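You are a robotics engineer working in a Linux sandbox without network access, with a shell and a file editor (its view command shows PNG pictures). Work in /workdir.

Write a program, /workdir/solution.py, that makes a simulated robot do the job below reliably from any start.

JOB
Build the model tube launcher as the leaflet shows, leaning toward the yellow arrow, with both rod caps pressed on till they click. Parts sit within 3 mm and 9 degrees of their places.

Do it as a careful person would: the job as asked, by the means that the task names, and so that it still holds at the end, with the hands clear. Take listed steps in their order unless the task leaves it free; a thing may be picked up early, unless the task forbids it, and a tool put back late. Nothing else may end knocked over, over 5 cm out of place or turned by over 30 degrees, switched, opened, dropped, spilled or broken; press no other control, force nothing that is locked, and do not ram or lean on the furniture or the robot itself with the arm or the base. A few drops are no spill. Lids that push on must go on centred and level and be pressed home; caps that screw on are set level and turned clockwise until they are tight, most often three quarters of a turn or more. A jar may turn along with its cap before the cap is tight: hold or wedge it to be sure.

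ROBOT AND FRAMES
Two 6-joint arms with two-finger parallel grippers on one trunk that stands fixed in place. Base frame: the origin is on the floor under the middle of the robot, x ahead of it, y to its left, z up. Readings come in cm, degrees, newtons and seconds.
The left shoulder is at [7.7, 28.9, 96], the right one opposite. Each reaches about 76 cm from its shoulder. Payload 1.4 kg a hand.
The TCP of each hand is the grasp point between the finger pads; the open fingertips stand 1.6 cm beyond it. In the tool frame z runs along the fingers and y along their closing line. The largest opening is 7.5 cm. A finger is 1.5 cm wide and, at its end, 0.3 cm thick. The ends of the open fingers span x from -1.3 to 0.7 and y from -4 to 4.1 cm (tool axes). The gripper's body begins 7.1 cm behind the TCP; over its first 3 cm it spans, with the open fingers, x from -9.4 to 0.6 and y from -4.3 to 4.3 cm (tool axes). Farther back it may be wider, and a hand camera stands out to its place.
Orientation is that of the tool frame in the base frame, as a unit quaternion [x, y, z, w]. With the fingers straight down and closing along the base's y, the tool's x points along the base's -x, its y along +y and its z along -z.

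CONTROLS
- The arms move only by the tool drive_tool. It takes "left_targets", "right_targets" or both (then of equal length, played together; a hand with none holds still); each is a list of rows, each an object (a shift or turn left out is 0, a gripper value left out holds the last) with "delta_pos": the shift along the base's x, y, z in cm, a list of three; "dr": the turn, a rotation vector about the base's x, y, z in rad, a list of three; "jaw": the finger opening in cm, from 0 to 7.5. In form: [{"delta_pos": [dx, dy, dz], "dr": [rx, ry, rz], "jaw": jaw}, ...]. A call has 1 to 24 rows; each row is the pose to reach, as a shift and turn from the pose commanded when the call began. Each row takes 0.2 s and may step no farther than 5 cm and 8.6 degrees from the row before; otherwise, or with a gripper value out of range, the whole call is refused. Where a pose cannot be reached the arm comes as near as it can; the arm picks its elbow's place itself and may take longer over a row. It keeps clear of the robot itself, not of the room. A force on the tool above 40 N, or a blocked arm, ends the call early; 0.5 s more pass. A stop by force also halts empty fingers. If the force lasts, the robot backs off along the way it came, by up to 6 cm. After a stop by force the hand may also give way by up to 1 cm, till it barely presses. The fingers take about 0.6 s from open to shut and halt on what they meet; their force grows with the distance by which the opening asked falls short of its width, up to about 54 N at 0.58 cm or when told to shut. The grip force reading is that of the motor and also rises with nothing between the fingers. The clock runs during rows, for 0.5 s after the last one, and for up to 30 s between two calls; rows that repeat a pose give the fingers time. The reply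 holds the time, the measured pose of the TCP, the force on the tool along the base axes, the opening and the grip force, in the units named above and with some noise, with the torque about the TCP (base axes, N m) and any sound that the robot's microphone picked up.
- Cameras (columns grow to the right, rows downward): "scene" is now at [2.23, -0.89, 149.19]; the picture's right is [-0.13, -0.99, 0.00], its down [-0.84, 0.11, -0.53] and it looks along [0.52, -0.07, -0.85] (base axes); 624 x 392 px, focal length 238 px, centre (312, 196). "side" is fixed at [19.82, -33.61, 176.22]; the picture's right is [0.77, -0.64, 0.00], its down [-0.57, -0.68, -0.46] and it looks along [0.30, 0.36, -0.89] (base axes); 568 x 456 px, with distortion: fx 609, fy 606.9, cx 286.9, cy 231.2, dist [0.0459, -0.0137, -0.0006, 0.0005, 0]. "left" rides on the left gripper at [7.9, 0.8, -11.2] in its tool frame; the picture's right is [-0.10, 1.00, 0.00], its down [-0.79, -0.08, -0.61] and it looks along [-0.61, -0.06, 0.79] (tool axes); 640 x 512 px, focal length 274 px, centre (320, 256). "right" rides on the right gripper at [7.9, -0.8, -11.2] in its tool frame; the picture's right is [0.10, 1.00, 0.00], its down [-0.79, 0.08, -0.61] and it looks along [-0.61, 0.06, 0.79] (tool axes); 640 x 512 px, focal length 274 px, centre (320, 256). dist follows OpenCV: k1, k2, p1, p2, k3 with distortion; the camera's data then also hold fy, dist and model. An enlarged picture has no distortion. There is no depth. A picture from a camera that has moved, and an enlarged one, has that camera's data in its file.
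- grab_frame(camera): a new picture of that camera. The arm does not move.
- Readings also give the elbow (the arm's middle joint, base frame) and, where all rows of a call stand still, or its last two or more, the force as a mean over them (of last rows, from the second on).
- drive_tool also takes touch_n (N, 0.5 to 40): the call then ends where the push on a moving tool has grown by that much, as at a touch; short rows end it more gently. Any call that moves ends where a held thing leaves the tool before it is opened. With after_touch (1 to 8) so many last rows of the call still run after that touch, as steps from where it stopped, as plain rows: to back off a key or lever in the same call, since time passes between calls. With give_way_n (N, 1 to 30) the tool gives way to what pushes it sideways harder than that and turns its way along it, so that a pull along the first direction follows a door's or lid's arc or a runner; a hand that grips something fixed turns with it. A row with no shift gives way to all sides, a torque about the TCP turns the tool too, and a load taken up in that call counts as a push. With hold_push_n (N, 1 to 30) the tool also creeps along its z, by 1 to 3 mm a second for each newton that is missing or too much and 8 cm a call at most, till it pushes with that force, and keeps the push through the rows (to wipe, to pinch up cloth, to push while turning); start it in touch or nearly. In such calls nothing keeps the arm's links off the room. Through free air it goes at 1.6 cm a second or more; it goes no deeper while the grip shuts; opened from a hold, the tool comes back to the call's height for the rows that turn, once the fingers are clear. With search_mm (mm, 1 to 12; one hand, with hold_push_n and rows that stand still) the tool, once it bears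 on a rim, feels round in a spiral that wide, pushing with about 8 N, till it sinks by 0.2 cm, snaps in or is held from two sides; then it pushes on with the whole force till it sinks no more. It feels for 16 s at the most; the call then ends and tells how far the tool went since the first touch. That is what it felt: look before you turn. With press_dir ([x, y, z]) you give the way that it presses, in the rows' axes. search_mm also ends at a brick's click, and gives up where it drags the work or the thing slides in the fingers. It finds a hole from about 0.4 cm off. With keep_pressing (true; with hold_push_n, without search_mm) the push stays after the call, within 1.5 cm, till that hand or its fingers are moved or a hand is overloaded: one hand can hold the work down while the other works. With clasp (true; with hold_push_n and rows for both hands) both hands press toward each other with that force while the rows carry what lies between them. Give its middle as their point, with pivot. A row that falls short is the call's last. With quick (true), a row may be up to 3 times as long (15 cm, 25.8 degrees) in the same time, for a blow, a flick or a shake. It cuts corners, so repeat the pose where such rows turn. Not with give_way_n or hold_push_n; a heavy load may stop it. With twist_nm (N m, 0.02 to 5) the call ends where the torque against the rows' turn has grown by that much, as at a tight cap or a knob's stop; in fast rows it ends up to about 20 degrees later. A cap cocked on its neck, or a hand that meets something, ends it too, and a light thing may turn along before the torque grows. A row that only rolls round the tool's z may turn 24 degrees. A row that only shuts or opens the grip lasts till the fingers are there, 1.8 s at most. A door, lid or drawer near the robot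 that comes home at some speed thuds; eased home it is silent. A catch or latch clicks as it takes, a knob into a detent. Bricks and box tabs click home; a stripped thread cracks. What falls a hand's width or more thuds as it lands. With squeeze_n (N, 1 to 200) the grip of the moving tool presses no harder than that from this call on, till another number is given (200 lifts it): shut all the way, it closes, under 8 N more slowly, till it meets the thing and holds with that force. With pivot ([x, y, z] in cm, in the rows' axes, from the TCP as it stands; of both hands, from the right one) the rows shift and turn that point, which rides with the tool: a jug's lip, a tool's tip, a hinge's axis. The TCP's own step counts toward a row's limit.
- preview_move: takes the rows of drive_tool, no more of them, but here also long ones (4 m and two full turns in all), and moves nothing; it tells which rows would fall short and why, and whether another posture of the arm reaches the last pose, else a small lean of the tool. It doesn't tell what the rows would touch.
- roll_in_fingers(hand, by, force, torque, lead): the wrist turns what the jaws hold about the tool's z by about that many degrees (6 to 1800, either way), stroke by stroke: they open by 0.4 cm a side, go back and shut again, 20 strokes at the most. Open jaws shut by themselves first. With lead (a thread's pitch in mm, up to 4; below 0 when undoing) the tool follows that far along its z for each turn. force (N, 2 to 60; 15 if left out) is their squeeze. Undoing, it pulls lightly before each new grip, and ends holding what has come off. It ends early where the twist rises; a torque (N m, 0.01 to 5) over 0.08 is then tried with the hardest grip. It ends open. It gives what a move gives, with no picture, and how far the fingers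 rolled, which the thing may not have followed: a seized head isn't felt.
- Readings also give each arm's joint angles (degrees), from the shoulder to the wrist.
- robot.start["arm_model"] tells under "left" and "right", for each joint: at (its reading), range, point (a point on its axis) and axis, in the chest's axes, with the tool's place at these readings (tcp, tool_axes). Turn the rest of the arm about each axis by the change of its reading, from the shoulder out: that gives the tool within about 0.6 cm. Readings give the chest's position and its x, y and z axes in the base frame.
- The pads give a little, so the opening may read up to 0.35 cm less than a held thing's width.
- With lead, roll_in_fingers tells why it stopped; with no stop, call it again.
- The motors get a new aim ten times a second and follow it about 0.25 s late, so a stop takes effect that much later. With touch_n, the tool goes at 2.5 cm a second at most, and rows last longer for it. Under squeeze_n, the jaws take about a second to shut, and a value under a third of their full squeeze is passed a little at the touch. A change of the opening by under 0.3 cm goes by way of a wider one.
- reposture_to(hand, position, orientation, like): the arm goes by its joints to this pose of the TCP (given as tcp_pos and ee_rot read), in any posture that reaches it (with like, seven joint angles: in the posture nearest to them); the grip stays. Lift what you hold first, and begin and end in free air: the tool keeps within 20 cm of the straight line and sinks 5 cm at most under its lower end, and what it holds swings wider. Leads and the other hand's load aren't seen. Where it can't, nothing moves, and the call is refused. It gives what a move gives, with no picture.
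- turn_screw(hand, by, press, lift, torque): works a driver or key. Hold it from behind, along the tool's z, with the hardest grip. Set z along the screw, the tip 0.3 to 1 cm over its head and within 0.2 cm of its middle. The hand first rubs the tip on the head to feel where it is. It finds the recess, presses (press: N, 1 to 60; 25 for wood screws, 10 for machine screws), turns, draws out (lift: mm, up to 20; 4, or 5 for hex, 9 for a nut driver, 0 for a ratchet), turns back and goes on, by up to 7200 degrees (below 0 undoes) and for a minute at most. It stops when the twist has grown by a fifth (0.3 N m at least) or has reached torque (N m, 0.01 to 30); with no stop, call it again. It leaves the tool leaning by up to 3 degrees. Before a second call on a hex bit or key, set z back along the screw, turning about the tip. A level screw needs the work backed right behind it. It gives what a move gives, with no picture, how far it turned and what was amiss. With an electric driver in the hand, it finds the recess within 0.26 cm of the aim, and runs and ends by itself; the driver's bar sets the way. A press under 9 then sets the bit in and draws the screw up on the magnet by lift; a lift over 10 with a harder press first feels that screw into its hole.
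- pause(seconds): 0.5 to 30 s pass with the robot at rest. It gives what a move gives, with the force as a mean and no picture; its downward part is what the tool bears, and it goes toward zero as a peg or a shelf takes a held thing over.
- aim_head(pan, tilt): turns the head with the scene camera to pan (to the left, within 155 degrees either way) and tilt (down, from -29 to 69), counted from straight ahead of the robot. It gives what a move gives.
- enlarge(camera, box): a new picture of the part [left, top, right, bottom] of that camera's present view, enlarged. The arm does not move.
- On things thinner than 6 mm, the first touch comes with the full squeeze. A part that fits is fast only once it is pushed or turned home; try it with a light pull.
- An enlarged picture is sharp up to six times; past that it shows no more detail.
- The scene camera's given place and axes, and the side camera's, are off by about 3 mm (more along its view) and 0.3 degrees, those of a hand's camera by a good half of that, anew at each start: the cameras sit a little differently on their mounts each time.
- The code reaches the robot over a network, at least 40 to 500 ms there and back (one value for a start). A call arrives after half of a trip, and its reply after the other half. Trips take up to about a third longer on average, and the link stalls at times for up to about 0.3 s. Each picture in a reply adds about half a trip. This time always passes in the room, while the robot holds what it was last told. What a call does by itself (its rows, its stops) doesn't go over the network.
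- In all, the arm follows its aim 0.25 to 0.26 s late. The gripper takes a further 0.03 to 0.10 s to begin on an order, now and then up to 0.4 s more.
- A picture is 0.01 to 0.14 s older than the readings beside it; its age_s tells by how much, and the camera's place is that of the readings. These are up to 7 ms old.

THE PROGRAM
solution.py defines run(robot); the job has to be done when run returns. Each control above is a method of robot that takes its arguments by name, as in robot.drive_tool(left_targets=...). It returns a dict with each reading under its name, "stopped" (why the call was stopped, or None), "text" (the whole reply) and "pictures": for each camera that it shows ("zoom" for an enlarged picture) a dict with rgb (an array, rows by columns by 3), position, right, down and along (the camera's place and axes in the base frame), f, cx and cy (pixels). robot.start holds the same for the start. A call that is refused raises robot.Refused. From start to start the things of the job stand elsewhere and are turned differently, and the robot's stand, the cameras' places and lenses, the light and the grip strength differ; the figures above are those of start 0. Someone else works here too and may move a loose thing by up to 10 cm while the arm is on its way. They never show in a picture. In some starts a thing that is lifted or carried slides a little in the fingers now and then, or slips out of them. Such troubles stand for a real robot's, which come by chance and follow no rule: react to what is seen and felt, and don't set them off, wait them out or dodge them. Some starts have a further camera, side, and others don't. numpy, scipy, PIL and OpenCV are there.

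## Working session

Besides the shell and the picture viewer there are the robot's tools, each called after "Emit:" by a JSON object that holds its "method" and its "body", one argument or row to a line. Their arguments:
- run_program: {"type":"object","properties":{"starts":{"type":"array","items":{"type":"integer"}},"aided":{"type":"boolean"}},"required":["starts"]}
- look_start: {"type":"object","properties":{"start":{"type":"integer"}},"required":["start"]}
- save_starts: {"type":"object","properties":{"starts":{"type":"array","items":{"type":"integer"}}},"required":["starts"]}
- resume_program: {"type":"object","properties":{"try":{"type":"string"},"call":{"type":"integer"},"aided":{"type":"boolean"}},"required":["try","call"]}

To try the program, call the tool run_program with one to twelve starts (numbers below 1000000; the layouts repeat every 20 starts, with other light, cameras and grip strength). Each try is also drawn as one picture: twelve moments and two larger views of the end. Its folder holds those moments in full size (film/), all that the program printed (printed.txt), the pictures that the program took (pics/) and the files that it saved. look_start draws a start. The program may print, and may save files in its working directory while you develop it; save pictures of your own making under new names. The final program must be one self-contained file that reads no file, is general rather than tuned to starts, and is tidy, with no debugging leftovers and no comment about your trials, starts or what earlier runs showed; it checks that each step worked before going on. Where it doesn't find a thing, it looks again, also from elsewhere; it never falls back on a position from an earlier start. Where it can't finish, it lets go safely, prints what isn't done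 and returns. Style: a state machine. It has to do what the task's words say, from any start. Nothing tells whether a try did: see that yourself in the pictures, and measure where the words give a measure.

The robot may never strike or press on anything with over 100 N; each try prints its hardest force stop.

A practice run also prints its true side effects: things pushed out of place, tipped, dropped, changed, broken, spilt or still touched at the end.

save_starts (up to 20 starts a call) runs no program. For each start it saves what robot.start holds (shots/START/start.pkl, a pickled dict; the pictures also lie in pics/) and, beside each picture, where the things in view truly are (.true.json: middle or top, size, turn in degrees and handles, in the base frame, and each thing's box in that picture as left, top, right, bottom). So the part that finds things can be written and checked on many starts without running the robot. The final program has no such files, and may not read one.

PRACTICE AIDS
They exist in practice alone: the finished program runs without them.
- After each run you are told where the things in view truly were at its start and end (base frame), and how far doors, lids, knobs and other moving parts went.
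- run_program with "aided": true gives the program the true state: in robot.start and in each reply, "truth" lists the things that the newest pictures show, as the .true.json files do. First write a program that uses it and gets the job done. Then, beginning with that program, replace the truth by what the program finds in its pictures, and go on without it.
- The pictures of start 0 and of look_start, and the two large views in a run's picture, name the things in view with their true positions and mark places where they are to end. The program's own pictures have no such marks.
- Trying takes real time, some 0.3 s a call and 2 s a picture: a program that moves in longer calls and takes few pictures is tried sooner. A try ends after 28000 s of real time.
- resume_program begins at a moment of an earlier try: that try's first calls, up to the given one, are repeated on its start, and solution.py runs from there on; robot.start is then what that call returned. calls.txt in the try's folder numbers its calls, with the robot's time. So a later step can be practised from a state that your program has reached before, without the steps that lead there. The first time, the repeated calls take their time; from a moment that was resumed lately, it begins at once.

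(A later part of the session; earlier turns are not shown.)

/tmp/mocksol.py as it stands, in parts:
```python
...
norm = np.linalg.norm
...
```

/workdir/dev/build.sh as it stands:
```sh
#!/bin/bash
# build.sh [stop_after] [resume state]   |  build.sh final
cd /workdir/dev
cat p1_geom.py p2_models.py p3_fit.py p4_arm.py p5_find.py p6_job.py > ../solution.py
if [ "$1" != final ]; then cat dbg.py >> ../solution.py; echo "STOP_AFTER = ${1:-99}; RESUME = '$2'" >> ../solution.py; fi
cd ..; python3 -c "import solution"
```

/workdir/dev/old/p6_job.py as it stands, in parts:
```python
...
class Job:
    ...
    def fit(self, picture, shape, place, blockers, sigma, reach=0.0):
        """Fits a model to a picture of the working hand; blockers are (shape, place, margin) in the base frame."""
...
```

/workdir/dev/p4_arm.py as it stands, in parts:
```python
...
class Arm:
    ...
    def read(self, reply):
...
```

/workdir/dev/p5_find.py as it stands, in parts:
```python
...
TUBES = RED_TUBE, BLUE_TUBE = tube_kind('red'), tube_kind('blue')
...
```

```bash
cd /workdir; head -c 29000 dev/p6_job.py
```

```text
# ---------------------------------------------------------------- the job

class Step:
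    """One part of the leaflet, with its seat in the cradle's frame.

    Mouths are the heights over the seat at which it meets a rod or hole, from the top down.
    """

    def __init__(self, kind, seat, *mouths):
        self.kind, self.seat, self.mouths = kind, seat, mouths


def leaflet():
    steps = [Step(CRADLE, np.eye(4), PEG_TOP - PEG_FOOT), Step(BREECH_PLATE, SLOPE, ROD_LENGTH)]
    steps += [Step(SPACERS, SLOPE @ shift(0, y, BREECH), ROD_LENGTH - BREECH) for y in (ROD_Y, -ROD_Y)]
    steps += [Step(GUIDE_PLATE, SLOPE @ shift(z=BREECH + SPACER), ROD_LENGTH - BREECH - SPACER)]
    steps += [Step(CAPS, SLOPE @ shift(0, y, STACK), ROD_LENGTH - STACK) for y in (ROD_Y, -ROD_Y)]
    for x, row in ((1.5, (RED_TUBE, BLUE_TUBE, RED_TUBE)), (-1.5, (BLUE_TUBE, RED_TUBE, BLUE_TUBE))):
        steps += [Step(kind, SLOPE @ shift(x, y, TUBE_FOOT), STACK - TUBE_FOOT, BREECH - TUBE_FOOT)
                  for kind, y in zip(row, (3, 0, -3))]
    return steps


def assembled(steps):
    shape = Shape()
    for step in steps:
        shape.add(step.kind.shape, step.seat)
    return shape


def doubt(kind, degrees, cm):
    return degrees, degrees, 0.05 if kind.round else degrees, cm, cm, cm


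class Job:
    """The state machine. Each state is a method that returns the next state, or None at the end."""
    TRIES = 8

    def __init__(self, robot):
        self.robot = robot
        self.arms = [Arm(robot, side) for side in ('left', 'right')]
        self.arm = self.head = None
        self.todo, self.built = leaflet(), []
        self.mount = self.launcher = self.rack = None
        self.stack = Shape().add(MOUNT.shape, shift(z=-PEG_FOOT))
        self.loose = {}
        self.part = self.grip = self.seat = self.hold = self.held = None
        self.gripping = self.calibrated = self.taken = self.in_place = False
        self.troubles = self.pressings = self.squarings = 0
        self.twist = 0.0

    def run(self):
        state = self.find_mount
        while state:
            try:
                state = state()
            except (Trouble, self.robot.Refused) as trouble:
                print('Trouble:', trouble)
                self.troubles += 1
                state = self.recover if self.troubles < self.TRIES else self.give_up
                if self.troubles > self.TRIES + 2:
                    return self.report()

    # ---- helpers

    @property
    def step(self):
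        return self.todo[0]

    @property
    def level(self):
        return self.mount[2, 3]

    @property
    def axis(self):
        return (self.launcher @ self.step.seat)[:3, 2]

    def goal(self, height):
        """The tool's pose that has the held part this far above its seat."""
        return self.launcher @ self.seat @ shift(z=height) @ inv(self.held)

    def relation(self):
        """The held part's pose in the frame of its seat."""
        return inv(self.launcher @ self.seat) @ self.arm.tool @ self.held

    def miss(self):
        """How far to the side of its seat's axis the held part is, at its worst fitting point."""
        points = [(0, -ROD_Y, 0), (0, ROD_Y, 0)] if self.step.kind.symmetry == 180 else [(0, 0, 0)]
        return norm((apply(self.relation(), points) - points)[:, :2], axis=1).max()

    def holds(self):
        return self.gripping and -0.45 < self.arm.opening - self.step.kind.width < 0.6

    def clear_height(self):
        """A height that is above everything on the board."""
        return max(apply(self.launcher, self.stack.point)[:, 2].max(), self.level + TUBE_FOOT + TUBE) + 2

    def engaged(self):
        """Whether the held part is on its rod or peg, or in its hole."""
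        x, y, height = self.relation()[:3, 3]
        return np.hypot(x, y) < 0.8 and height < self.step.mouths[0] - 0.3

    def clicked(self):
        return 'snap' in self.arm.sounds or 'click' in self.arm.sounds

    def park(self, arm):
        goal = shift(29, 47 if arm.side == 'left' else -47, 99) @ spin(Y, -15) @ DOWN
        for _ in range(3):
            if arm.distance(goal) > 3:
                arm.travel(96, goal)
            if arm.distance(goal) > 3:
                arm.forget_order()

    def head_view(self, centre, half_x, half_y, height):
        corners = np.array(square(half_x, half_y, 0) + square(half_x, half_y, height)) + centre
        box = self.head.box(apply(inv(self.head.camera), corners), 0)
        return Picture(self.robot.enlarge(camera='scene', box=box)['pictures']['zoom'])

    def look_at_seat(self, part):
        return self.arm.look(np.vstack([apply(part, self.step.kind.shape.point),
                                        apply(self.launcher, self.stack.point)]))

    def see_launcher(self, picture, reach, blockers):
        """Fits all that is built, then by itself the part that takes the next one, for parts have play."""
        host = self.built[4 if self.todo and self.step.kind in TUBES else 0] if self.built else None
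        level = pose(self.mount[:3, :3], self.launcher[:3, 3])
        for places, reach in (([self.launcher], reach), ([level @ spin(Z, yaw) for yaw in (0, -5, 5)], 2.5)):
            fit = locate(picture, self.stack, places, reach, blockers, sigma=(1.5, 1.5, 2, 0.5, 0.5, 0.5))
            place = fit.place
            if len(self.built) > 1:
                rest = assembled(step for step in self.built if step is not host)
                fit = locate(picture, host.kind.shape, [place @ host.seat], 0, blockers + [(rest, place, 0.03)],
                             sigma=(0.4, 0.4, 0.4, 0.06, 0.06, 0.03), reaches=(4, 3, 2, 2))
                place = fit.place @ inv(host.seat)
            if fit.share > 0.6:
                self.launcher = place
                return
        raise Trouble('the launcher is not seen where it should be')

    def see_held(self, picture, reach):
        """Finds the part in the fingers; it may have slid or swung between them.

        A tube's swing shows by its tail alone, so it is kept as it is while the tail is at or in a hole.
        """
        tool, kind = self.arm.tool, self.step.kind
        shape, sigma, good = kind.shape, doubt(kind, 3, 0.3), 0.75
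        if kind in TUBES:
            shape = tube_shape(min(self.arm.opening + 0.12, kind.width))
            clear = self.relation()[2, 3] > self.step.mouths[0] + 0.9
            sigma, good = ((1, 3, 0.05, 0.1, 0.1, 0.3), 0.7) if clear else ((0.3, 0.05, 0.05, 0.01, 0.05, 0.3), 0.45)
        options = dict(blockers=[(self.stack, self.launcher, 0.05)], rolls=(0,),
                       pivot=(inv(self.held) @ PINCH)[:3, 3])
        fit = locate(picture, shape, [tool @ self.held], reach, sigma=sigma, **options)
        if fit.share < good:
            swung = [tool @ PINCH @ spin(Y, a) @ inv(PINCH) @ self.held for a in (0, -8, 8, -16, 16, -25, 25)]
            wide = locate(picture, shape, swung, 1.5, sigma=doubt(kind, 4, 0.6), **options)
            fit = wide if wide.merit > 1.3 * fit.merit else fit
        if fit.share < 0.45:
            raise Trouble(f'the {kind.name} is not seen in the fingers')
        self.held = inv(tool) @ fit.place

    def observe(self, reach=0.0):
        """Measures anew how the part lies in the fingers and where the launcher stands."""
        if not self.holds():
            raise Trouble(f'the {self.step.kind.name} has slipped out of the fingers')
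        picture = self.look_at_seat(self.arm.tool @ self.held)
        self.see_held(picture, reach)
        self.see_launcher(picture, max(reach, 0.5), [(self.step.kind.shape, self.arm.tool @ self.held, 0.08)])

    # ---- getting to know the table

    def find_mount(self):
        for arm in self.arms:
            self.park(arm)
        for pan, tilt in ((0, 52), (30, 52), (-30, 52), (0, 35), (0, 66)):
            self.robot.aim_head(pan=pan, tilt=tilt)
            self.head = Picture(self.robot.grab_frame(camera='scene')['pictures']['scene'])
            for _, rough in standing(self.head, MOUNT, 75, 5):
                picture = self.head_view(rough[:3, 3], 10, 10, 6)
                for _, place in standing(picture, MOUNT, rough[2, 3], 3):
                    for way in (upright(place), upright(place) @ spin(Z, 180)):
                        arrow = (np.array(ARROW) + np.mean(ARROW, 0)) / 2
                        if shows(picture, apply(inv(picture.camera) @ way, arrow), 'yellow') > 0.6:
                            self.mount, self.launcher = way, way @ shift(z=PEG_FOOT)
                            return self.calibrate
        raise Trouble('the mount with its arrow is not to be seen')

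    def calibrate(self):
        """Each hand finds its own fingers and the mount in one picture, and so learns its errors."""
        for arm, side in zip(self.arms, (1, -1)):
            self.arm = arm
            spot = self.mount[:3, 3] + (-4 - self.troubles, 3 * side, 15)
            arm.travel(98, shift(*spot) @ spin(Y, -20) @ DOWN, jaw=7.5)
            hand = hand_shape(arm.opening)
            picture = arm.look(np.vstack([apply(self.mount, MOUNT.shape.point), apply(arm.tool, hand.point)]), 1.5)
            fingers = search(picture, hand, inv(arm.eye), 0.6, rolls=(0,), pivot=arm.eye[:3, 3], sigma=[0.2] * 6)
            mount = locate(picture, MOUNT.shape, [self.mount], 4, rolls=(-6, -3, 0, 3, 6), sigma=(5, 5, 5, 2, 2, 2))
            if mount.share < 0.55:
                raise Trouble(f'the {arm.side} hand does not see the mount')
            if fingers.share > 0.5:
                arm.eye = inv(fingers.seen)
            arm.offset = arm.offset + arm.solve(self.mount @ inv(mount.seen) @ inv(arm.eye)) - arm.q
            self.park(arm)
        self.calibrated = True
        return self.survey

    def survey(self):
        for arm in self.arms:
            self.park(arm)
        pictures = [self.head_view(self.mount[:3, 3] + (1.5, y, 0), 20, 22, 6) for y in (21, -21)]
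        for kind in {step.kind for step in self.todo} - set(TUBES) | {RACK}:
            found = [item for picture in pictures for item in standing(picture, kind, self.level, 0.3)]
            self.loose[kind] = [upright(place) for _, place in distinct(found, kind.size)]
        self.rack = self.loose[RACK][0] if self.loose[RACK] else self.rack
        for kind in TUBES:
            places = [] if self.rack is None else [self.rack @ shift(x, y, 0.3) for x, y in RACK_HOLES]
            self.loose[kind] = [shift(*place[:3, 3]) for place in places if any(
                shows(picture, apply(inv(picture.camera) @ place, kind.marks), kind.colour) > 0.7
                for picture in pictures)]
        return self.choose

    # ---- fetching a part

    def choose(self):
        """Picks the next part, and an arm and a grip that reach both the part and its seat."""
        if not self.todo:
            return self.review
        kind = self.step.kind
        if not self.loose[kind]:
            raise Trouble(f'no {kind.name} is to be seen')
        self.part = min(self.loose[kind], key=lambda place: place[0, 3] - 0.02 * place[1, 3])
        self.loose[kind] = [place for place in self.loose[kind] if place is not self.part]
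        arms = self.arms if self.part[1, 3] > self.mount[1, 3] else self.arms[::-1]
        for arm in arms:
            for lean in (0, 5, 10, 15):
                for hold in kind.grips:
                    for yaw in range(0, 360, kind.symmetry or 90):
                        seat = self.step.seat @ spin(Z, yaw)
                        edge = shift(*self.part[:3, 3]) @ shift(x=-kind.width / 2)
                        leaning = inv(self.part) @ edge @ spin(Y, -lean) @ inv(edge) @ self.part @ hold
                        goals = [self.part @ shift(z=z) @ leaning for z in (0, 4)]
                        goals += [self.launcher @ seat @ shift(z=z) @ hold for z in (0, 7)]
                        if all(arm.reaches(goal) for goal in goals):
                            if arm is not self.arm:
                                self.park(self.arm)
                            self.arm, self.grip, self.seat, self.hold = arm, leaning, seat, hold
                            self.in_place, self.pressings, arm.sounds = False, 0, ''
                            return self.approach
        raise Trouble(f'no arm reaches the {kind.name} and its place')

    def see_loose(self, reach):
        kind = self.step.kind
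        picture = self.arm.look(apply(self.part, kind.shape.point), 1.0 + reach)
        blockers = [(self.stack, self.launcher, 0.05)] + [(RACK.shape, self.rack, 0.1)] * (kind in TUBES)
        sigma = (1, 1, 0.05, 0.1, 0.1, 0.3) if self.in_place and kind.round else doubt(kind, 1.0, 0.7)
        fit = locate(picture, kind.shape, [self.part], reach, blockers, sigma=sigma)
        if fit.share < (0.5 if self.in_place else 0.6):
            raise Trouble(f'the {kind.name} is not where it was')
        self.part = fit.place

    def approach(self):
        """Brings the open fingers round the part, with a look from above it and another from close by."""
        arm, kind = self.arm, self.step.kind
        above, jaw = kind.top - (self.grip @ PINCH)[2, 3] + 2.8, min(kind.width + 2.0, 7.5)

        def over(height):
            return self.part @ shift(z=height) @ self.grip

        if self.in_place:
            arm.move(over(above), pace=1.5, jaw=min(jaw, kind.width + 1.0))
        else:
            arm.travel(self.clear_height() + 2.5, over(above), jaw=jaw)
            self.see_loose(1.5)
        arm.move(over(above - 1.2), over(1.0), pace=1.5)
        self.see_loose(0.6)
        for attempt in range(3):
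            arm.move(over(0), pace=1.0, free=not attempt)
            if arm.distance(over(0)) < 0.2 + 0.1 * attempt:
                return self.close
        arm.move(over(above), pace=1.0, free=False)
        raise Trouble(f'the fingers do not get round the {kind.name}')

    def close(self):
        arm, kind = self.arm, self.step.kind
        self.gripping, self.held = True, inv(self.hold)
        arm.set_jaw(0)
        if not self.holds():
            raise Trouble(f'the fingers missed the {kind.name}')
        self.taken = True
        if self.in_place:
            self.observe(0.5)
            return self.insert
        arm.move(self.part @ shift(z=3) @ inv(self.part) @ arm.tool, pace=1.0, free=False)
        return self.carry

    def carry(self):
        arm, step = self.arm, self.step
        points = apply(self.held, step.kind.shape.point)
        hang = max(-(points @ tool[2, :3]).min() for tool in (arm.tool, self.goal(0)))
        above = [8, 2.5] if step.kind in TUBES else [2.5]
        arm.travel(self.clear_height() + hang, *(self.goal(step.mouths[0] + gap) for gap in above))
        self.observe(1.2)
        return self.insert

    # ---- fitting it

    def next_height(self, height, aimed):
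        """Where to go from this height: to just over the next mouth, through it once well aimed, or to the seat."""
        for mouth in self.step.mouths:
            if height > mouth + 0.65 or (height > mouth + 0.05 and not aimed):
                return max(mouth + 0.3, height - 2.5)
            if height > mouth - 0.3:
                return mouth - 0.5
        return max(height - 2.0, 0.1 if self.step.kind is CAPS else -0.1)

    def insert(self):
        """Brings the part down to its seat, look by look; where it catches, it is drawn back and aimed anew."""
        arm, step = self.arm, self.step
        catches = misses = 0
        for _ in range(30):
            height = self.relation()[2, 3]
            if height < (0.5 if step.kind is CAPS else 0.15):
                return self.press if step.kind is CAPS else self.release
            aimed = self.miss() < 0.17 + 0.03 * misses
            misses = 0 if aimed or height > step.mouths[0] + 0.65 else misses + 1
            target = self.next_height(height, aimed) - (0.1 * catches if height < 0.5 else 0)
            arm.move(self.goal(target), pace=0.8 if height - target > 1.2 else 0.4, free=target > step.mouths[0])
            self.observe()
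            reached = self.relation()[2, 3]
            if target < min(height - 0.3, step.mouths[0]) and reached > max(target + 0.33, 0.5):
                at_mouth = [abs(reached - mouth) < 0.2 for mouth in step.mouths]
                if any(at_mouth) or height - reached < 0.2:
                    catches += 1
                    if catches > 4:
                        break
                    back = 1.4 if step.kind in TUBES and at_mouth[0] else 0.4
                    arm.move(self.goal(reached + back), pace=0.5, free=False)
                    self.observe()
        raise Trouble(f'the {step.kind.name} does not go in')

    def press(self):
        """Presses a cap till it clicks. The push aims under the mount's middle, or the cradle would rock."""
        arm, point = self.arm, self.held[:3, 3]
        self.pressings += 1
        for force in (10, 13, 16, 19):
            if self.clicked() or not self.holds():
                break
            try:
                arm.push(point, force * unit(self.launcher[:3, 3] - 3 * Z - apply(arm.tool, point)))
            except Trouble:
                continue
        arm.push(point, np.zeros(3))
        return self.release

    def release(self):
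        arm, kind = self.arm, self.step.kind
        self.gripping = False
        arm.set_jaw(min(kind.width + (0.7 if kind.round else 1.4), 7.5))
        arm.move(shift(*self.axis * 4.5) @ arm.tool, pace=1.2, free=False)
        return self.check

    def revisit(self):
        """Takes the open hand back to where it can see the seat."""
        kind = self.step.kind
        view = self.goal(6 + 0.5 * self.troubles)
        self.arm.travel(self.clear_height() + 4, shift(*self.axis * 3) @ view, view, jaw=min(kind.width + 1.4, 7.5))
        return self.check

    def check(self):
        """With the hand drawn back, sees whether the part sits in its seat, is caught above it, or is not there."""
        step, kind = self.step, self.step.kind
        picture = self.look_at_seat(self.launcher @ self.seat @ shift(z=1))
        self.see_launcher(picture, 1.0, [(kind.shape, self.launcher @ self.seat, 0.15)])
        seat = self.launcher @ self.seat
        options = dict(blockers=[(self.stack, self.launcher, -0.05)],
                       sigma=(1, 0.3, 0.05, 0.03, 0.1, 0.4) if kind.round else doubt(kind, 3, 0.3))
        fit = locate(picture, kind.shape, [seat], 0.5, **options)
        if fit.share < 0.9:
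            heights = np.arange(0.5, step.mouths[0] + 0.3, 0.4)
            higher = locate(picture, kind.shape, [seat @ shift(z=z) for z in heights], **options)
            fit = higher if higher.share > fit.share + 0.12 else fit
        off = difference(inv(seat) @ fit.place, np.eye(4))
        painted_right = shows(picture, apply(fit.seen, kind.marks), kind.colour) > 0.5
        if fit.share < (0.45 if painted_right else 0.7) or norm(off[:2]) > 0.6:
            self.taken = False
            raise Trouble(f'the {kind.name} is not in its place')
        unclicked = kind is CAPS and not self.clicked() and (self.pressings < 3 or off[2] > 0.15)
        if unclicked or off[2] > 0.3 or np.degrees(norm(off[3:])) > 6:
            self.part, self.grip, self.in_place = fit.place, self.hold, True
            self.troubles += 1
            return self.approach if self.troubles < self.TRIES else self.give_up
        if kind is CRADLE:
            self.launcher = fit.place
        self.built.append(self.todo.pop(0))
        self.stack, self.troubles, self.taken = assembled(self.built), 0, False
        return self.choose

    # ---- the end

    def review(self):
        """With the hands clear, sees that all parts are there and how far the cradle has turned on its peg."""
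        for arm in self.arms:
            self.park(arm)
        picture = self.head_view(self.mount[:3, 3], 8, 9, 14)
        seat = self.mount @ shift(z=PEG_FOOT)
        whole = locate(picture, self.stack, [seat @ spin(Z, yaw) for yaw in (0, -4, 4)], 1.0,
                       sigma=(0.5, 0.5, 3, 0.2, 0.2, 0.1))
        mount = locate(picture, MOUNT.shape, [self.mount], 0.5, [(self.stack, whole.place, 0.1)],
                       sigma=(0.2, 0.2, 1, 0.3, 0.3, 0.1))
        if min(whole.share, mount.share) < 0.45:
            raise Trouble('the launcher does not look whole')
        self.twist = heading(inv(mount.place) @ whole.place)
        return self.square if abs(self.twist) > 1.0 + 0.6 * self.squarings and self.squarings < 3 else self.report

    def square(self):
        """Takes the guide plate between the fingers and turns the launcher square on its peg."""
        arm, plate = self.arm, self.built[4].seat
        self.squarings += 1
        holds = [grip(yaw, 25, 0.95) for yaw in (-90, 90)]
        holds = [shift(y=3 * np.sign(hold[1, 0])) @ hold for hold in holds]
        hold = next(hold for hold in holds if arm.reaches(self.launcher @ plate @ hold))
        points = np.vstack([apply(self.launcher, self.stack.point), apply(self.mount, MOUNT.shape.point)])
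        arm.travel(self.clear_height() + 2.5, self.launcher @ plate @ shift(z=8) @ hold, jaw=7.5)
        for height in (1.5, 0):
            self.see_launcher(arm.look(points), 1.2, [])
            arm.move(self.launcher @ plate @ shift(z=height) @ hold, pace=1.2)
        arm.set_jaw(0, 25)
        for _ in range(4):
            twist = self.see_twist(arm.look(points))
            if abs(twist) < 0.6:
                break
            arm.move(self.launcher @ spin(Z, -twist) @ inv(self.launcher) @ arm.tool, pace=0.4, free=False)
        arm.set_jaw(7.5)
        arm.move(shift(*(self.launcher @ plate)[:3, 2] * 9) @ arm.tool, pace=1.2)
        return self.review

    def see_twist(self, picture):
        self.see_launcher(picture, 0.8, [])
        place = pose(self.mount[:3, :3], self.launcher[:3, 3]) @ shift(z=-PEG_FOOT)
        mount = locate(picture, MOUNT.shape, [place], 0.8, [(self.stack, self.launcher, 0.1)],
                       sigma=(2, 2, 3, 0.3, 0.3, 0.3))
        twist = heading(inv(mount.place) @ self.launcher)
        return twist if mount.share > 0.5 else 0.0

    def report(self):
        if self.todo:
            print('Not done:', ', '.join(step.kind.name for step in self.todo))
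        elif self.troubles >= self.TRIES:
            print('Not done: the last look at the launcher')
        else:
            print(f'Done. The cradle is {abs(self.twist):.1f} degrees off the arrow.')

    # ---- when something has gone wrong

    def withdraw(self):
        """Draws the hand, and what it holds, off the launcher along the seat's axis."""
        arm, step = self.arm, self.step
        x, y, height = self.relation()[:3, 3]
        if np.hypot(x, y) < 3 and height < step.mouths[0] + 1.5:
            arm.move(shift(*self.axis * (step.mouths[0] + 2 - height)) @ arm.tool, pace=0.8, free=False)

    def put_back(self):
        arm, kind = self.arm, self.step.kind
        self.withdraw()
        goal = self.part @ inv(self.held)
        arm.travel(self.clear_height() + kind.height, shift(z=3) @ goal)
        arm.move(goal, pace=0.6, free=False)
        self.gripping = self.taken = False
        arm.set_jaw(min(kind.width + 1.4, 7.5))

    def recover(self):
        if self.mount is None:
            return self.find_mount
        if not self.calibrated:
            return self.calibrate
        if not self.todo:
            return self.review
        if self.holds():
            retry = self.troubles % 3 and not (self.step.kind is CAPS and self.relation()[2, 3] < 0.5)
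            if self.engaged() and (not retry or self.in_place):
                return self.release
            if self.troubles % 3:
                self.withdraw()
                return self.carry
            self.put_back()
        elif self.gripping:
            self.gripping = False
            self.arm.set_jaw(min(self.step.kind.width + 0.7, 7.5))
            self.withdraw()
        return self.revisit if self.taken else self.survey

    def give_up(self):
        """Leaves what it holds on its rod or puts it back, and takes the hands away."""
        if self.todo and self.holds():
            self.release() if self.engaged() else self.put_back()
        for arm in self.arms:
            self.park(arm)
        return self.report


def run(robot):
    Job(robot).run()
```

```bash
cd /workdir; cat dev/dbg.py; cat dev/sl.py; cat dev/lib.py; cat dev/mock.py | head -80; cat dev/t_check.py
```

```text
# ======== development layer
import os, pickle, traceback, time as _time
np.set_printoptions(precision=2, suppress=True, linewidth=170, sign=' ', floatmode='fixed')
_D = dict(n=0, im=None, pic=None, calls=0, log=[], state='', fits='', fitlog=[], job=None, clock=0, events=[])
def _fmt(d): return ' '.join('%.1f' % v for v in d[:3, 3] * 10).replace('-0.0', '0').replace('0.0 ', '0 ') + ' r ' + ' '.join('%.1f' % v for v in np.degrees(turn_vector(d))).replace('-0.0', '0')
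def _flush():
    if _D['im'] is not None:
        cv2.putText(_D['im'], _D['tag'], (60, 16), 0, .55, (255, 0, 255), 1, cv2.LINE_AA)
        cv2.imwrite('f%03d.jpg' % _D['n'], _D['im'][..., ::-1], [1, 88]); _D['im'] = None
def _draw(pic, shape, seen, blockers):
    if _D['pic'] is not pic:
        _flush(); _D['pic'] = pic; _D['n'] = pic.number; _D['tag'] = _D['state']
    if _D['im'] is None: _D['im'] = np.ascontiguousarray(np.clip(pic.rgb, 0, 255).astype(np.uint8))
    _, px, n = pic.edges(shape, seen, blockers)
    if len(px):
        o, c = pic.edge_offsets(px, n, 2)
        for (u, v), oo in zip(px, o):
            cv2.circle(_D['im'], (int(round(u*16)), int(round(v*16))), 14, (0,255,255) if abs(oo) < .9 else (255,0,0), -1, cv2.LINE_AA, 4)
_pinit = Picture.__init__
def _pi(self, data): _pinit(self, data); self.number = _D['calls']
Picture.__init__ = _pi
_locate = locate
def locate(picture, shape, places, reach=0.0, blockers=(), **k):
    fit = _locate(picture, shape, places, reach, blockers, **k); job = _D['job']; arm = job.arm; back = inv(picture.camera)
    if shape is not job.stack or len(job.built) < 2 or not job.todo: _draw(picture, shape, fit.seen, picture.blockers + [(o, back @ a, m) for o, a, m in blockers])
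    _D['fitlog'].append(dict(call=_D['calls'], side=arm.side, q=arm.q.copy(), motor=arm.motor.copy(), order=arm.order.copy(), offset=arm.offset.copy(), eye=arm.eye, seen=fit.seen, share=fit.share, count=fit.count,
        state=_D['state'], n=len(shape.point), camera=picture.camera, built=len(job.built), expected=back @ places[0], opening=arm.opening, stack=shape is job.stack))
    d = inv(places[0]) @ fit.place
    _D['fits'] += ' (%s%.2f/%d %s)' % ('W' * (len(places) > 1), fit.share, fit.count, _fmt(d)) if k.get('reaches') is None else ' h%.2f' % fit.share
    return fit
def _wrap(name):
    inner = getattr(Job, name)
    def outer(self, *a, **k):
        _D['fits'] = ''
        try: return inner(self, *a, **k)
        finally:
            r = self.relation() if name == 'observe' else inv(self.grip) @ inv(self.part) @ self.arm.tool
            print('  #%d %s' % (_D['calls'], name[:3]), _fmt(r), _D['fits']); _D['fits'] = ''
    setattr(Job, name, outer)
_wrap('observe'); _wrap('see_loose')
class _Robot:
    def __init__(s, robot): s.r = robot; s.start = robot.start; s.Refused = robot.Refused
    def __getattr__(s, name):
        def call(**k):
            _D['calls'] += 1; r = getattr(s.r, name)(**k); _D['clock'] = r.get('clock', _D['clock'])
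            if any('out of reach' in k for k in r): print('  #%d SHORT' % _D['calls'], [v for k, v in r.items() if 'out of reach' in k])
            if r.get('stopped'): print('  #%d STOPPED' % _D['calls'], r['stopped']); _D['events'].append((_D['calls'], r['text']))
            if r.get('heard'): print('  #%d heard' % _D['calls'], repr(r['heard']))
            if 'truth' in r: _D['truth'] = r['truth']
            if name == 'drive_tool': _D['reply'] = {k: v for k, v in r.items() if k not in ('pictures', 'text')}
            return r
        return call
_drive = Arm.drive
def _p(self, rows, order, **k):
    try: _drive(self, rows, order, **k)
    finally: _D['log'].append(dict(call=_D['calls'], side=self.side, order=self.order.copy(), q=self.q.copy(), motor=self.motor.copy(), fr=np.column_stack([self.centre, self.band]), state=_D['state'], rows=len(rows), r=_D['reply']))
Arm.drive = _p
_push = Arm.push
def _pu(self, point, force):
    _push(self, point, force); print('  #%d push' % _D['calls'], force, 'felt', _D['reply'].get(self.side + '_mean force'))
Arm.push = _pu
ARMKEYS = ('order', 'centre', 'band', 'doubt', 'offset', 'eye', 'zero', 'low', 'high', 'pivots', 'axes', 'home')
def _states(job):
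    for name in [n for n in vars(Job) if n in STATES]:
        def make(name, inner):
            def outer(self):
                _D['state'] = name + ' ' + (self.step.kind.name if self.todo else ''); _D['fits'] = ''
                if name not in ('approach', 'close', 'insert', 'release', 'check'):
                    print('#%d %s' % (_D['calls'], _D['state'] + ' t=%d' % _D['clock'] if name in ('choose', 'recover') else name), ('open %.2f' % self.arm.opening) if name in ('carry', 'recover') and self.arm else '')
                if name == 'choose':
                    pickle.dump({k: v for k, v in vars(self).items() if k in ('mount', 'launcher', 'rack')} | dict(
                        loose={k.name: v for k, v in self.loose.items()}, built=len(self.built), arm=self.arm.side, start=self.robot.start, calls=_D['calls'], head=self.head and vars(self.head) | dict(maps={}),
                        arms=[{k: getattr(a, k) for k in ARMKEYS} for a in self.arms]), open('state%03d.pkl' % _D['calls'], 'wb'))
                    if len(self.built) >= STOP_AFTER: return None
                try: return inner(self)
                finally:
                    if _D['fits']: print('  #%d %s' % (_D['calls'], name), _D['fits'], 'twist %.1f' % self.twist if name == 'review' else '')
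                    if name == 'survey': print('   loose', {k.name: [p[:3, 3].round(1).tolist() + [round(heading(p))] for p in v] for k, v in self.loose.items() if any(s.kind is k for s in self.todo)})
            outer.__name__ = name
            return outer
        setattr(Job, name, make(name, getattr(Job, name)))
STATES = 'find_mount survey calibrate choose approach close carry insert press release revisit check review square recover give_up look_around inspect turn_over'.split()
def run(robot):
    import builtins, io
    out = io.StringIO(); globals()['print'] = lambda *a, **k: builtins.print(*a, file=out, **k)
    try: _run(robot)
    finally:
        open('log.txt', 'w').write(out.getvalue())
        builtins.print('\n'.join(l[:120] for l in out.getvalue().split('\n') if any(w in l for w in ('Trouble', 'Error', 'Not done', 'Done')))[-500:])
def _run(robot):
    rb = _Robot(robot)
    if RESUME: S = pickle.load(open(RESUME, 'rb')); rb.start = S['start']
    job = _D['job'] = Job(rb); _states(job)
    try:
        if RESUME:
            _D['calls'] = S['calls']; now = rb.pause(seconds=0.5); job.head = Picture.__new__(Picture); vars(job.head).update(S['head'] | dict(blockers=[]))
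            job.mount, job.launcher, job.rack = S['mount'], S.get('launcher', S.get('cradle')), S['rack']; job.calibrated = True
            kinds = {k.name: k for k in globals().values() if isinstance(k, Kind)}
            job.loose = {kinds[k]: v for k, v in S['loose'].items()}
            job.built, job.todo = job.todo[:S['built']], job.todo[S['built']:]
            if job.built: job.stack = assembled(job.built)
            for a, d in zip(job.arms, S['arms']):
                vars(a).update(d); a.read(now)
                if a.side == S['arm']: job.arm = a
            job.find_mount = job.choose
        job.run()
    except Exception:
        print(traceback.format_exc()[-900:])
    finally:
        _flush(); pickle.dump(_D['log'], open('log.pkl', 'wb')); pickle.dump(_D['fitlog'], open('fits.pkl', 'wb')); pickle.dump(_D['events'], open('events.pkl', 'wb'))
        for a in job.arms: print(a.side, 'offset', a.offset, 'eye', a.eye[:3, 3], 'fr', a.centre, a.band)
import sys,re
a,b=int(sys.argv[2]),int(sys.argv[3]); n=0
for l in open('/workdir/runs/%s/log.txt'%sys.argv[1]):
    m=re.match(r'\s*#(\d+)',l)
    if m: n=int(m.group(1))
    if a<=n<=b:
        l=l.rstrip()
        if len(sys.argv)>4: l=re.sub(r'\((W?[\d.]+)/\d+ [^)]*\)',r'\1',l)
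        print(l[:200])
import sys,pickle,glob,json,os
src=''.join(open('/workdir/dev/'+f+'.py').read() for f in('p1_geom','p2_models','p3_fit','p4_arm','p5_find','p6_job'))
exec(src)
from raw import raws,load
from mont import mont
np.set_printoptions(precision=2,suppress=True,linewidth=170)
def draw(pic,items,up=1,box=None):
    im=np.ascontiguousarray(np.clip(pic.rgb,0,255).astype(np.uint8))
    if up!=1: im=cv2.resize(im,None,fx=up,fy=up,interpolation=cv2.INTER_CUBIC)
    for shape,seen,bl in items:
        _,px,n=pic.edges(shape,seen,bl)
        if len(px):
            o,c=pic.edge_offsets(px,n,2)
            for (u,v),oo in zip((px+.5)*up-.5,o): cv2.circle(im,(int(round(u*16)),int(round(v*16))),16,(0,255,255) if abs(oo)<.9 else (255,255,0) if up>1 else (255,0,0),-1,cv2.LINE_AA,4)
    if box is not None:
        u,v,r=[int(a*up) for a in box]; im=im[max(v-r,0):v+r,max(u-r,0):u+r]
    return im
def stack(n,skip=()):
    s=Shape().add(CRADLE.shape)
    for i,st in enumerate(leaflet()[:n]):
        if i and i not in skip: s.add(st.kind.shape,st.seat)
    return s
def fmt(d): return '%s r %s'%(np.round(d[:3,3]*10,1),np.round(np.degrees(turn_vector(d)),1))
from scipy.spatial import cKDTree
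def joint(FN,p,pics,seen,blocks=None,fixed=(),reaches=(6,4,3,2,2,2),prior=(3000,3000,3000,10,10,10)):
    names=list(p); sh=FN(p); blocks=blocks or [()]*len(pics); seen0=list(seen); tot=np.zeros(6*len(pics))
    for reach in reaches:
        A=[];b=[];W=[]
        var=[]
        for nm in names: q=dict(p); q[nm]+=1e-4; var.append(FN(q))
        for j,pic in enumerate(pics):
            pts,px,n=pic.edges(sh,seen[j],blocks[j]); o,c=pic.edge_offsets(px,n,reach)
            pull=np.column_stack([n,-(n*pts[:,:2]).sum(1)/pts[:,2]])*pic.f/pts[:,2:]; pl=pull@seen[j][:3,:3]
            J=np.zeros((len(pts),len(names)+6*len(pics))); J[:,len(names)+6*j:][:,:6]=np.hstack([np.cross(apply(inv(seen[j]),pts),pl),pl])
            for a,nm in enumerate(names):
                p2=pic.edges(var[a],seen[j],blocks[j])[0]; d,ix=cKDTree(p2).query(pts)
                J[:,a]=np.where(d<1e-3,((p2[ix]-pts)*pull).sum(1)/1e-4,0)
            A.append(J);b.append(o);W.append(np.minimum(c/.08,1))
        A=np.vstack(A);b=np.concatenate(b);W=np.concatenate(W); x=np.zeros(A.shape[1])
        rg=np.array([30 if nm not in fixed else 1e8 for nm in names]+list(prior)*len(pics),float)
        for wd in np.array([1,.6,.4,.3])*reach:
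            w=W/(1+((b-A@x)/wd)**2)**2; x=np.linalg.solve(A.T@(A*w[:,None])+np.diag(rg),A.T@(w*b)-rg*np.r_[np.zeros(len(names)),tot])
        tot+=x[len(names):]
        for a,nm in enumerate(names): p[nm]+=x[a]
        for j in range(len(pics)): s=x[len(names)+6*j:][:6]; seen[j]=seen[j]@pose(turn(s[:3]),s[3:])
        sh=FN(p)
    print({n:round(float(v),3) for n,v in p.items()},'inl %.2f'%np.mean(abs(b-A@x)<.9)); return sh
import pickle,sys,os,types
import numpy as np
src=''.join(open('/workdir/dev/'+f+'.py').read() for f in('p1_geom','p2_models','p3_fit','p4_arm','p5_find','p6_job'))
open('/tmp/mocksol.py','w').write(src); sys.path.insert(0,'/tmp')
from mocksol import *
import mocksol as S
np.set_printoptions(precision=0,suppress=True,linewidth=170)
class R:
    class Refused(Exception): pass
    def __init__(s,n):
        s.start=pickle.load(open(f'/workdir/shots/{n}/start.pkl','rb')); s.r=dict(s.start); s.A={h:Arm(s,h) for h in('left','right')}; s.calls=0; s.rows=0; s.looks=0
        s.cmd={h:s.A[h].tool for h in s.A}; s.lo={h:s.A[h].q.copy() for h in s.A}; s.hi={h:s.A[h].q.copy() for h in s.A}; s.width=0; s.trace=[]
    def drive_tool(s,**k):
        s.calls+=1
        for h,a in s.A.items():
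            if h+'_targets' not in k: continue
            c0=s.cmd[h]; assert len(k[h+'_targets'])<=24
            for row in k[h+'_targets']:
                c=pose(turn(row['dr'])@c0[:3,:3],c0[:3,3]+row['delta_pos']); d=difference(c,s.cmd[h]); assert norm(d[:3])<5 and np.degrees(norm(d[3:]))<8.6
                s.cmd[h]=c; lo,hi=a.low.copy(),a.high.copy(); a.low=lo-5; a.high=hi+5; a.low[2]=2; o=a.solve(c); a.low,a.high=lo,hi; s.rows+=1
                if norm(difference(a.chain(o)[0],c))>.05: print('SHORT',h,o)
                B=a.BAND*a.load(a.q); a.q=np.clip(a.q,o-a.CENTRE-B,o-a.CENTRE+B); s.lo[h]=np.minimum(s.lo[h],a.q); s.hi[h]=np.maximum(s.hi[h],a.q)
                if 'jaw' in row: s.r[h+'_opening']=row['jaw'] or s.width
                s.trace.append((s.state,h,a.tool,s.r[h+'_opening']))
            t=a.tool; s.r[h+'_tcp_pos']=t[:3,3].tolist(); s.r[h+'_ee_rot']=Rotation.from_matrix(t[:3,:3]).as_quat().tolist(); s.r[h+'_joint angles']=np.insert(a.q,2,0).tolist()
        s.r['stopped']=None; s.r['text']=''; s.r['heard']='snap' if s.state=='press' else ''; return dict(s.r)
def loc(picture,shape,places,*a,**k): return types.SimpleNamespace(place=places[0],seen=np.eye(4),share=1.,count=200,merit=200)
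def look(self,*a,**k): self.robot.looks+=1
S.shows=lambda *a: 1; S.locate=loc; Arm.look=look; Job.head_view=lambda *a: None
def start(n):
    r=R(n); j=Job(r); j.mount=shift(48.5,3,74.8); j.launcher=j.mount@shift(z=4.5); j.rack=shift(55,-16.8,74.8); at=lambda x,y,z=74.8: shift(x,y,z); r.state=''
    j.loose={CRADLE:[at(60.5,22)],BREECH_PLATE:[at(51.9,22)],GUIDE_PLATE:[at(43.1,22)],SPACERS:[at(44,-10),at(44,-15.5)],CAPS:[at(44,-21),at(44,-26.5)],
      RED_TUBE:[at(52,-12,75.1),at(58,-12,75.1),at(58,-16.8,75.1)],BLUE_TUBE:[at(52,-16.8,75.1),at(52,-21.6,75.1),at(58,-21.6,75.1)]}
    for a in j.arms: j.park(a)
    j.arm=j.arms[0]; return r,j
if __name__=='__main__':
  for n in map(int,sys.argv[1:]):
    r,j=start(n); st=j.choose; sq=0
    while st:
        name=r.state=st.__name__
        if j.todo: r.width=j.step.kind.width
        if name=='close': print(j.step.kind.name,j.arm.side,j.part[:3,3],'q',j.arm.q,end=' ')
        if name=='release': print('seat q',j.arm.q,r.calls,r.looks,r.rows)
        if name=='report' and not sq: sq=1; st=j.square; continue
        st=st()
    print(r.calls,r.looks,r.rows,r.lo,r.hi)
    print([np.round(t[2][:3,3],1).tolist() for t in r.trace if t[0]=='square'][::3])
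from lib import *
import types
steps=leaflet()
for run in sys.argv[1:]:
    F=pickle.load(open(f'/workdir/runs/{run}/fits.pkl','rb')); R=raws('/workdir/runs/'+run)
    for c in sorted({f['call'] for f in F if f['state'].startswith('check')}):
        f=[x for x in F if x['call']==c]; b=f[0]['built']; pic=Picture(load(R[c])); pic.camera=f[0]['camera']; pic.blockers=[(hand_shape(f[0]['opening']),inv(f[0]['eye']),.12)]
        host=[x for x in f if x['stack']][-1]; L=pic.camera@host['seen']
        if b>1: h=f[f.index(host)+1 if False else [i for i,x in enumerate(f) if x is host][0]+1]; L=pic.camera@h['seen']@inv(steps[4 if b>6 else 0].seat)
        out=''
        for n in (b,b+1):
            if n>12: continue
            step=steps[n]; kind=step.kind; seat=L@step.seat; st=assembled(steps[:n]) if n else Shape().add(MOUNT.shape, shift(z=-PEG_FOOT))
            options = dict(blockers=[(st, L, -0.05)],sigma=(1, 0.3, 0.05, 0.03, 0.1, 0.4) if kind.round else doubt(kind, 3, 0.3))
            fit = locate(pic, kind.shape, [seat], 0.5, **options)
            hi = locate(pic, kind.shape, [seat @ shift(z=z) for z in np.arange(0.5, step.mouths[0] + 0.3, 0.4)], **options)
            d=lambda x:'%.2f/%d z%.1f xy%.1f c%.1f'%(x.share,x.count,(inv(seat)@x.place)[2,3]*10,norm((inv(seat)@x.place)[:2,3])*10,shows(pic, apply(x.seen, kind.marks), kind.colour))
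            out+='%s %-6s %s | %s   '%('NEG' if n>b else '',kind.name[:6],d(fit),d(hi))
        print(c,out)
```

```bash
cd /workdir/dev; python3 - <<'E'
s=open('p6_job.py').read()
s=s.replace("""        if fit.share < (0.45 if painted_right else 0.7) or norm(off[:2]) > 0.6:""","""        enough = (0.33 if kind in TUBES else 0.45) if painted_right else 0.7
        if fit.share < enough or norm(off[:2]) > 0.6:""")
open('p6_job.py','w').write(s)
E
./build.sh; python3 mock.py 0 | tail -3
```

```text
Done. The cradle is 0.0 degrees off the arrow.
206 112 2000 {'left': array([-37.,  -9.,  36.,  19.,  72., -83.]), 'right': array([-41., -18.,  35.,  -0.,  81., -55.])} {'left': array([ 41.,  64., 111.,  81.,  94.,  33.]), 'right': array([ 61.,  51., 123.,  77., 136.,  46.])}
[[29.0, -47.0, 99.0], [31.9, -37.1, 98.5], [34.7, -27.7, 97.9], [36.4, -21.9, 97.6], [38.7, -14.2, 97.2], [40.5, -7.9, 96.9], [41.8, -3.5, 96.6], [42.5, -1.0, 96.5], [42.6, -0.6, 96.5], [42.6, -0.6, 94.1], [43.2, -0.7, 93.1], [44.3, -0.7, 90.6], [45.2, -0.7, 88.8], [45.5, -0.7, 88.2], [45.8, -0.7, 87.5], [46.1, -0.7, 86.8], [46.1, -0.7, 86.8], [46.1, -0.7, 86.8], [45.1, -0.6, 88.9], [43.9, -0.6, 91.6], [42.9, -0.6, 93.6], [42.3, -0.6, 94.9], [42.2, -0.6, 95.1]]
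```

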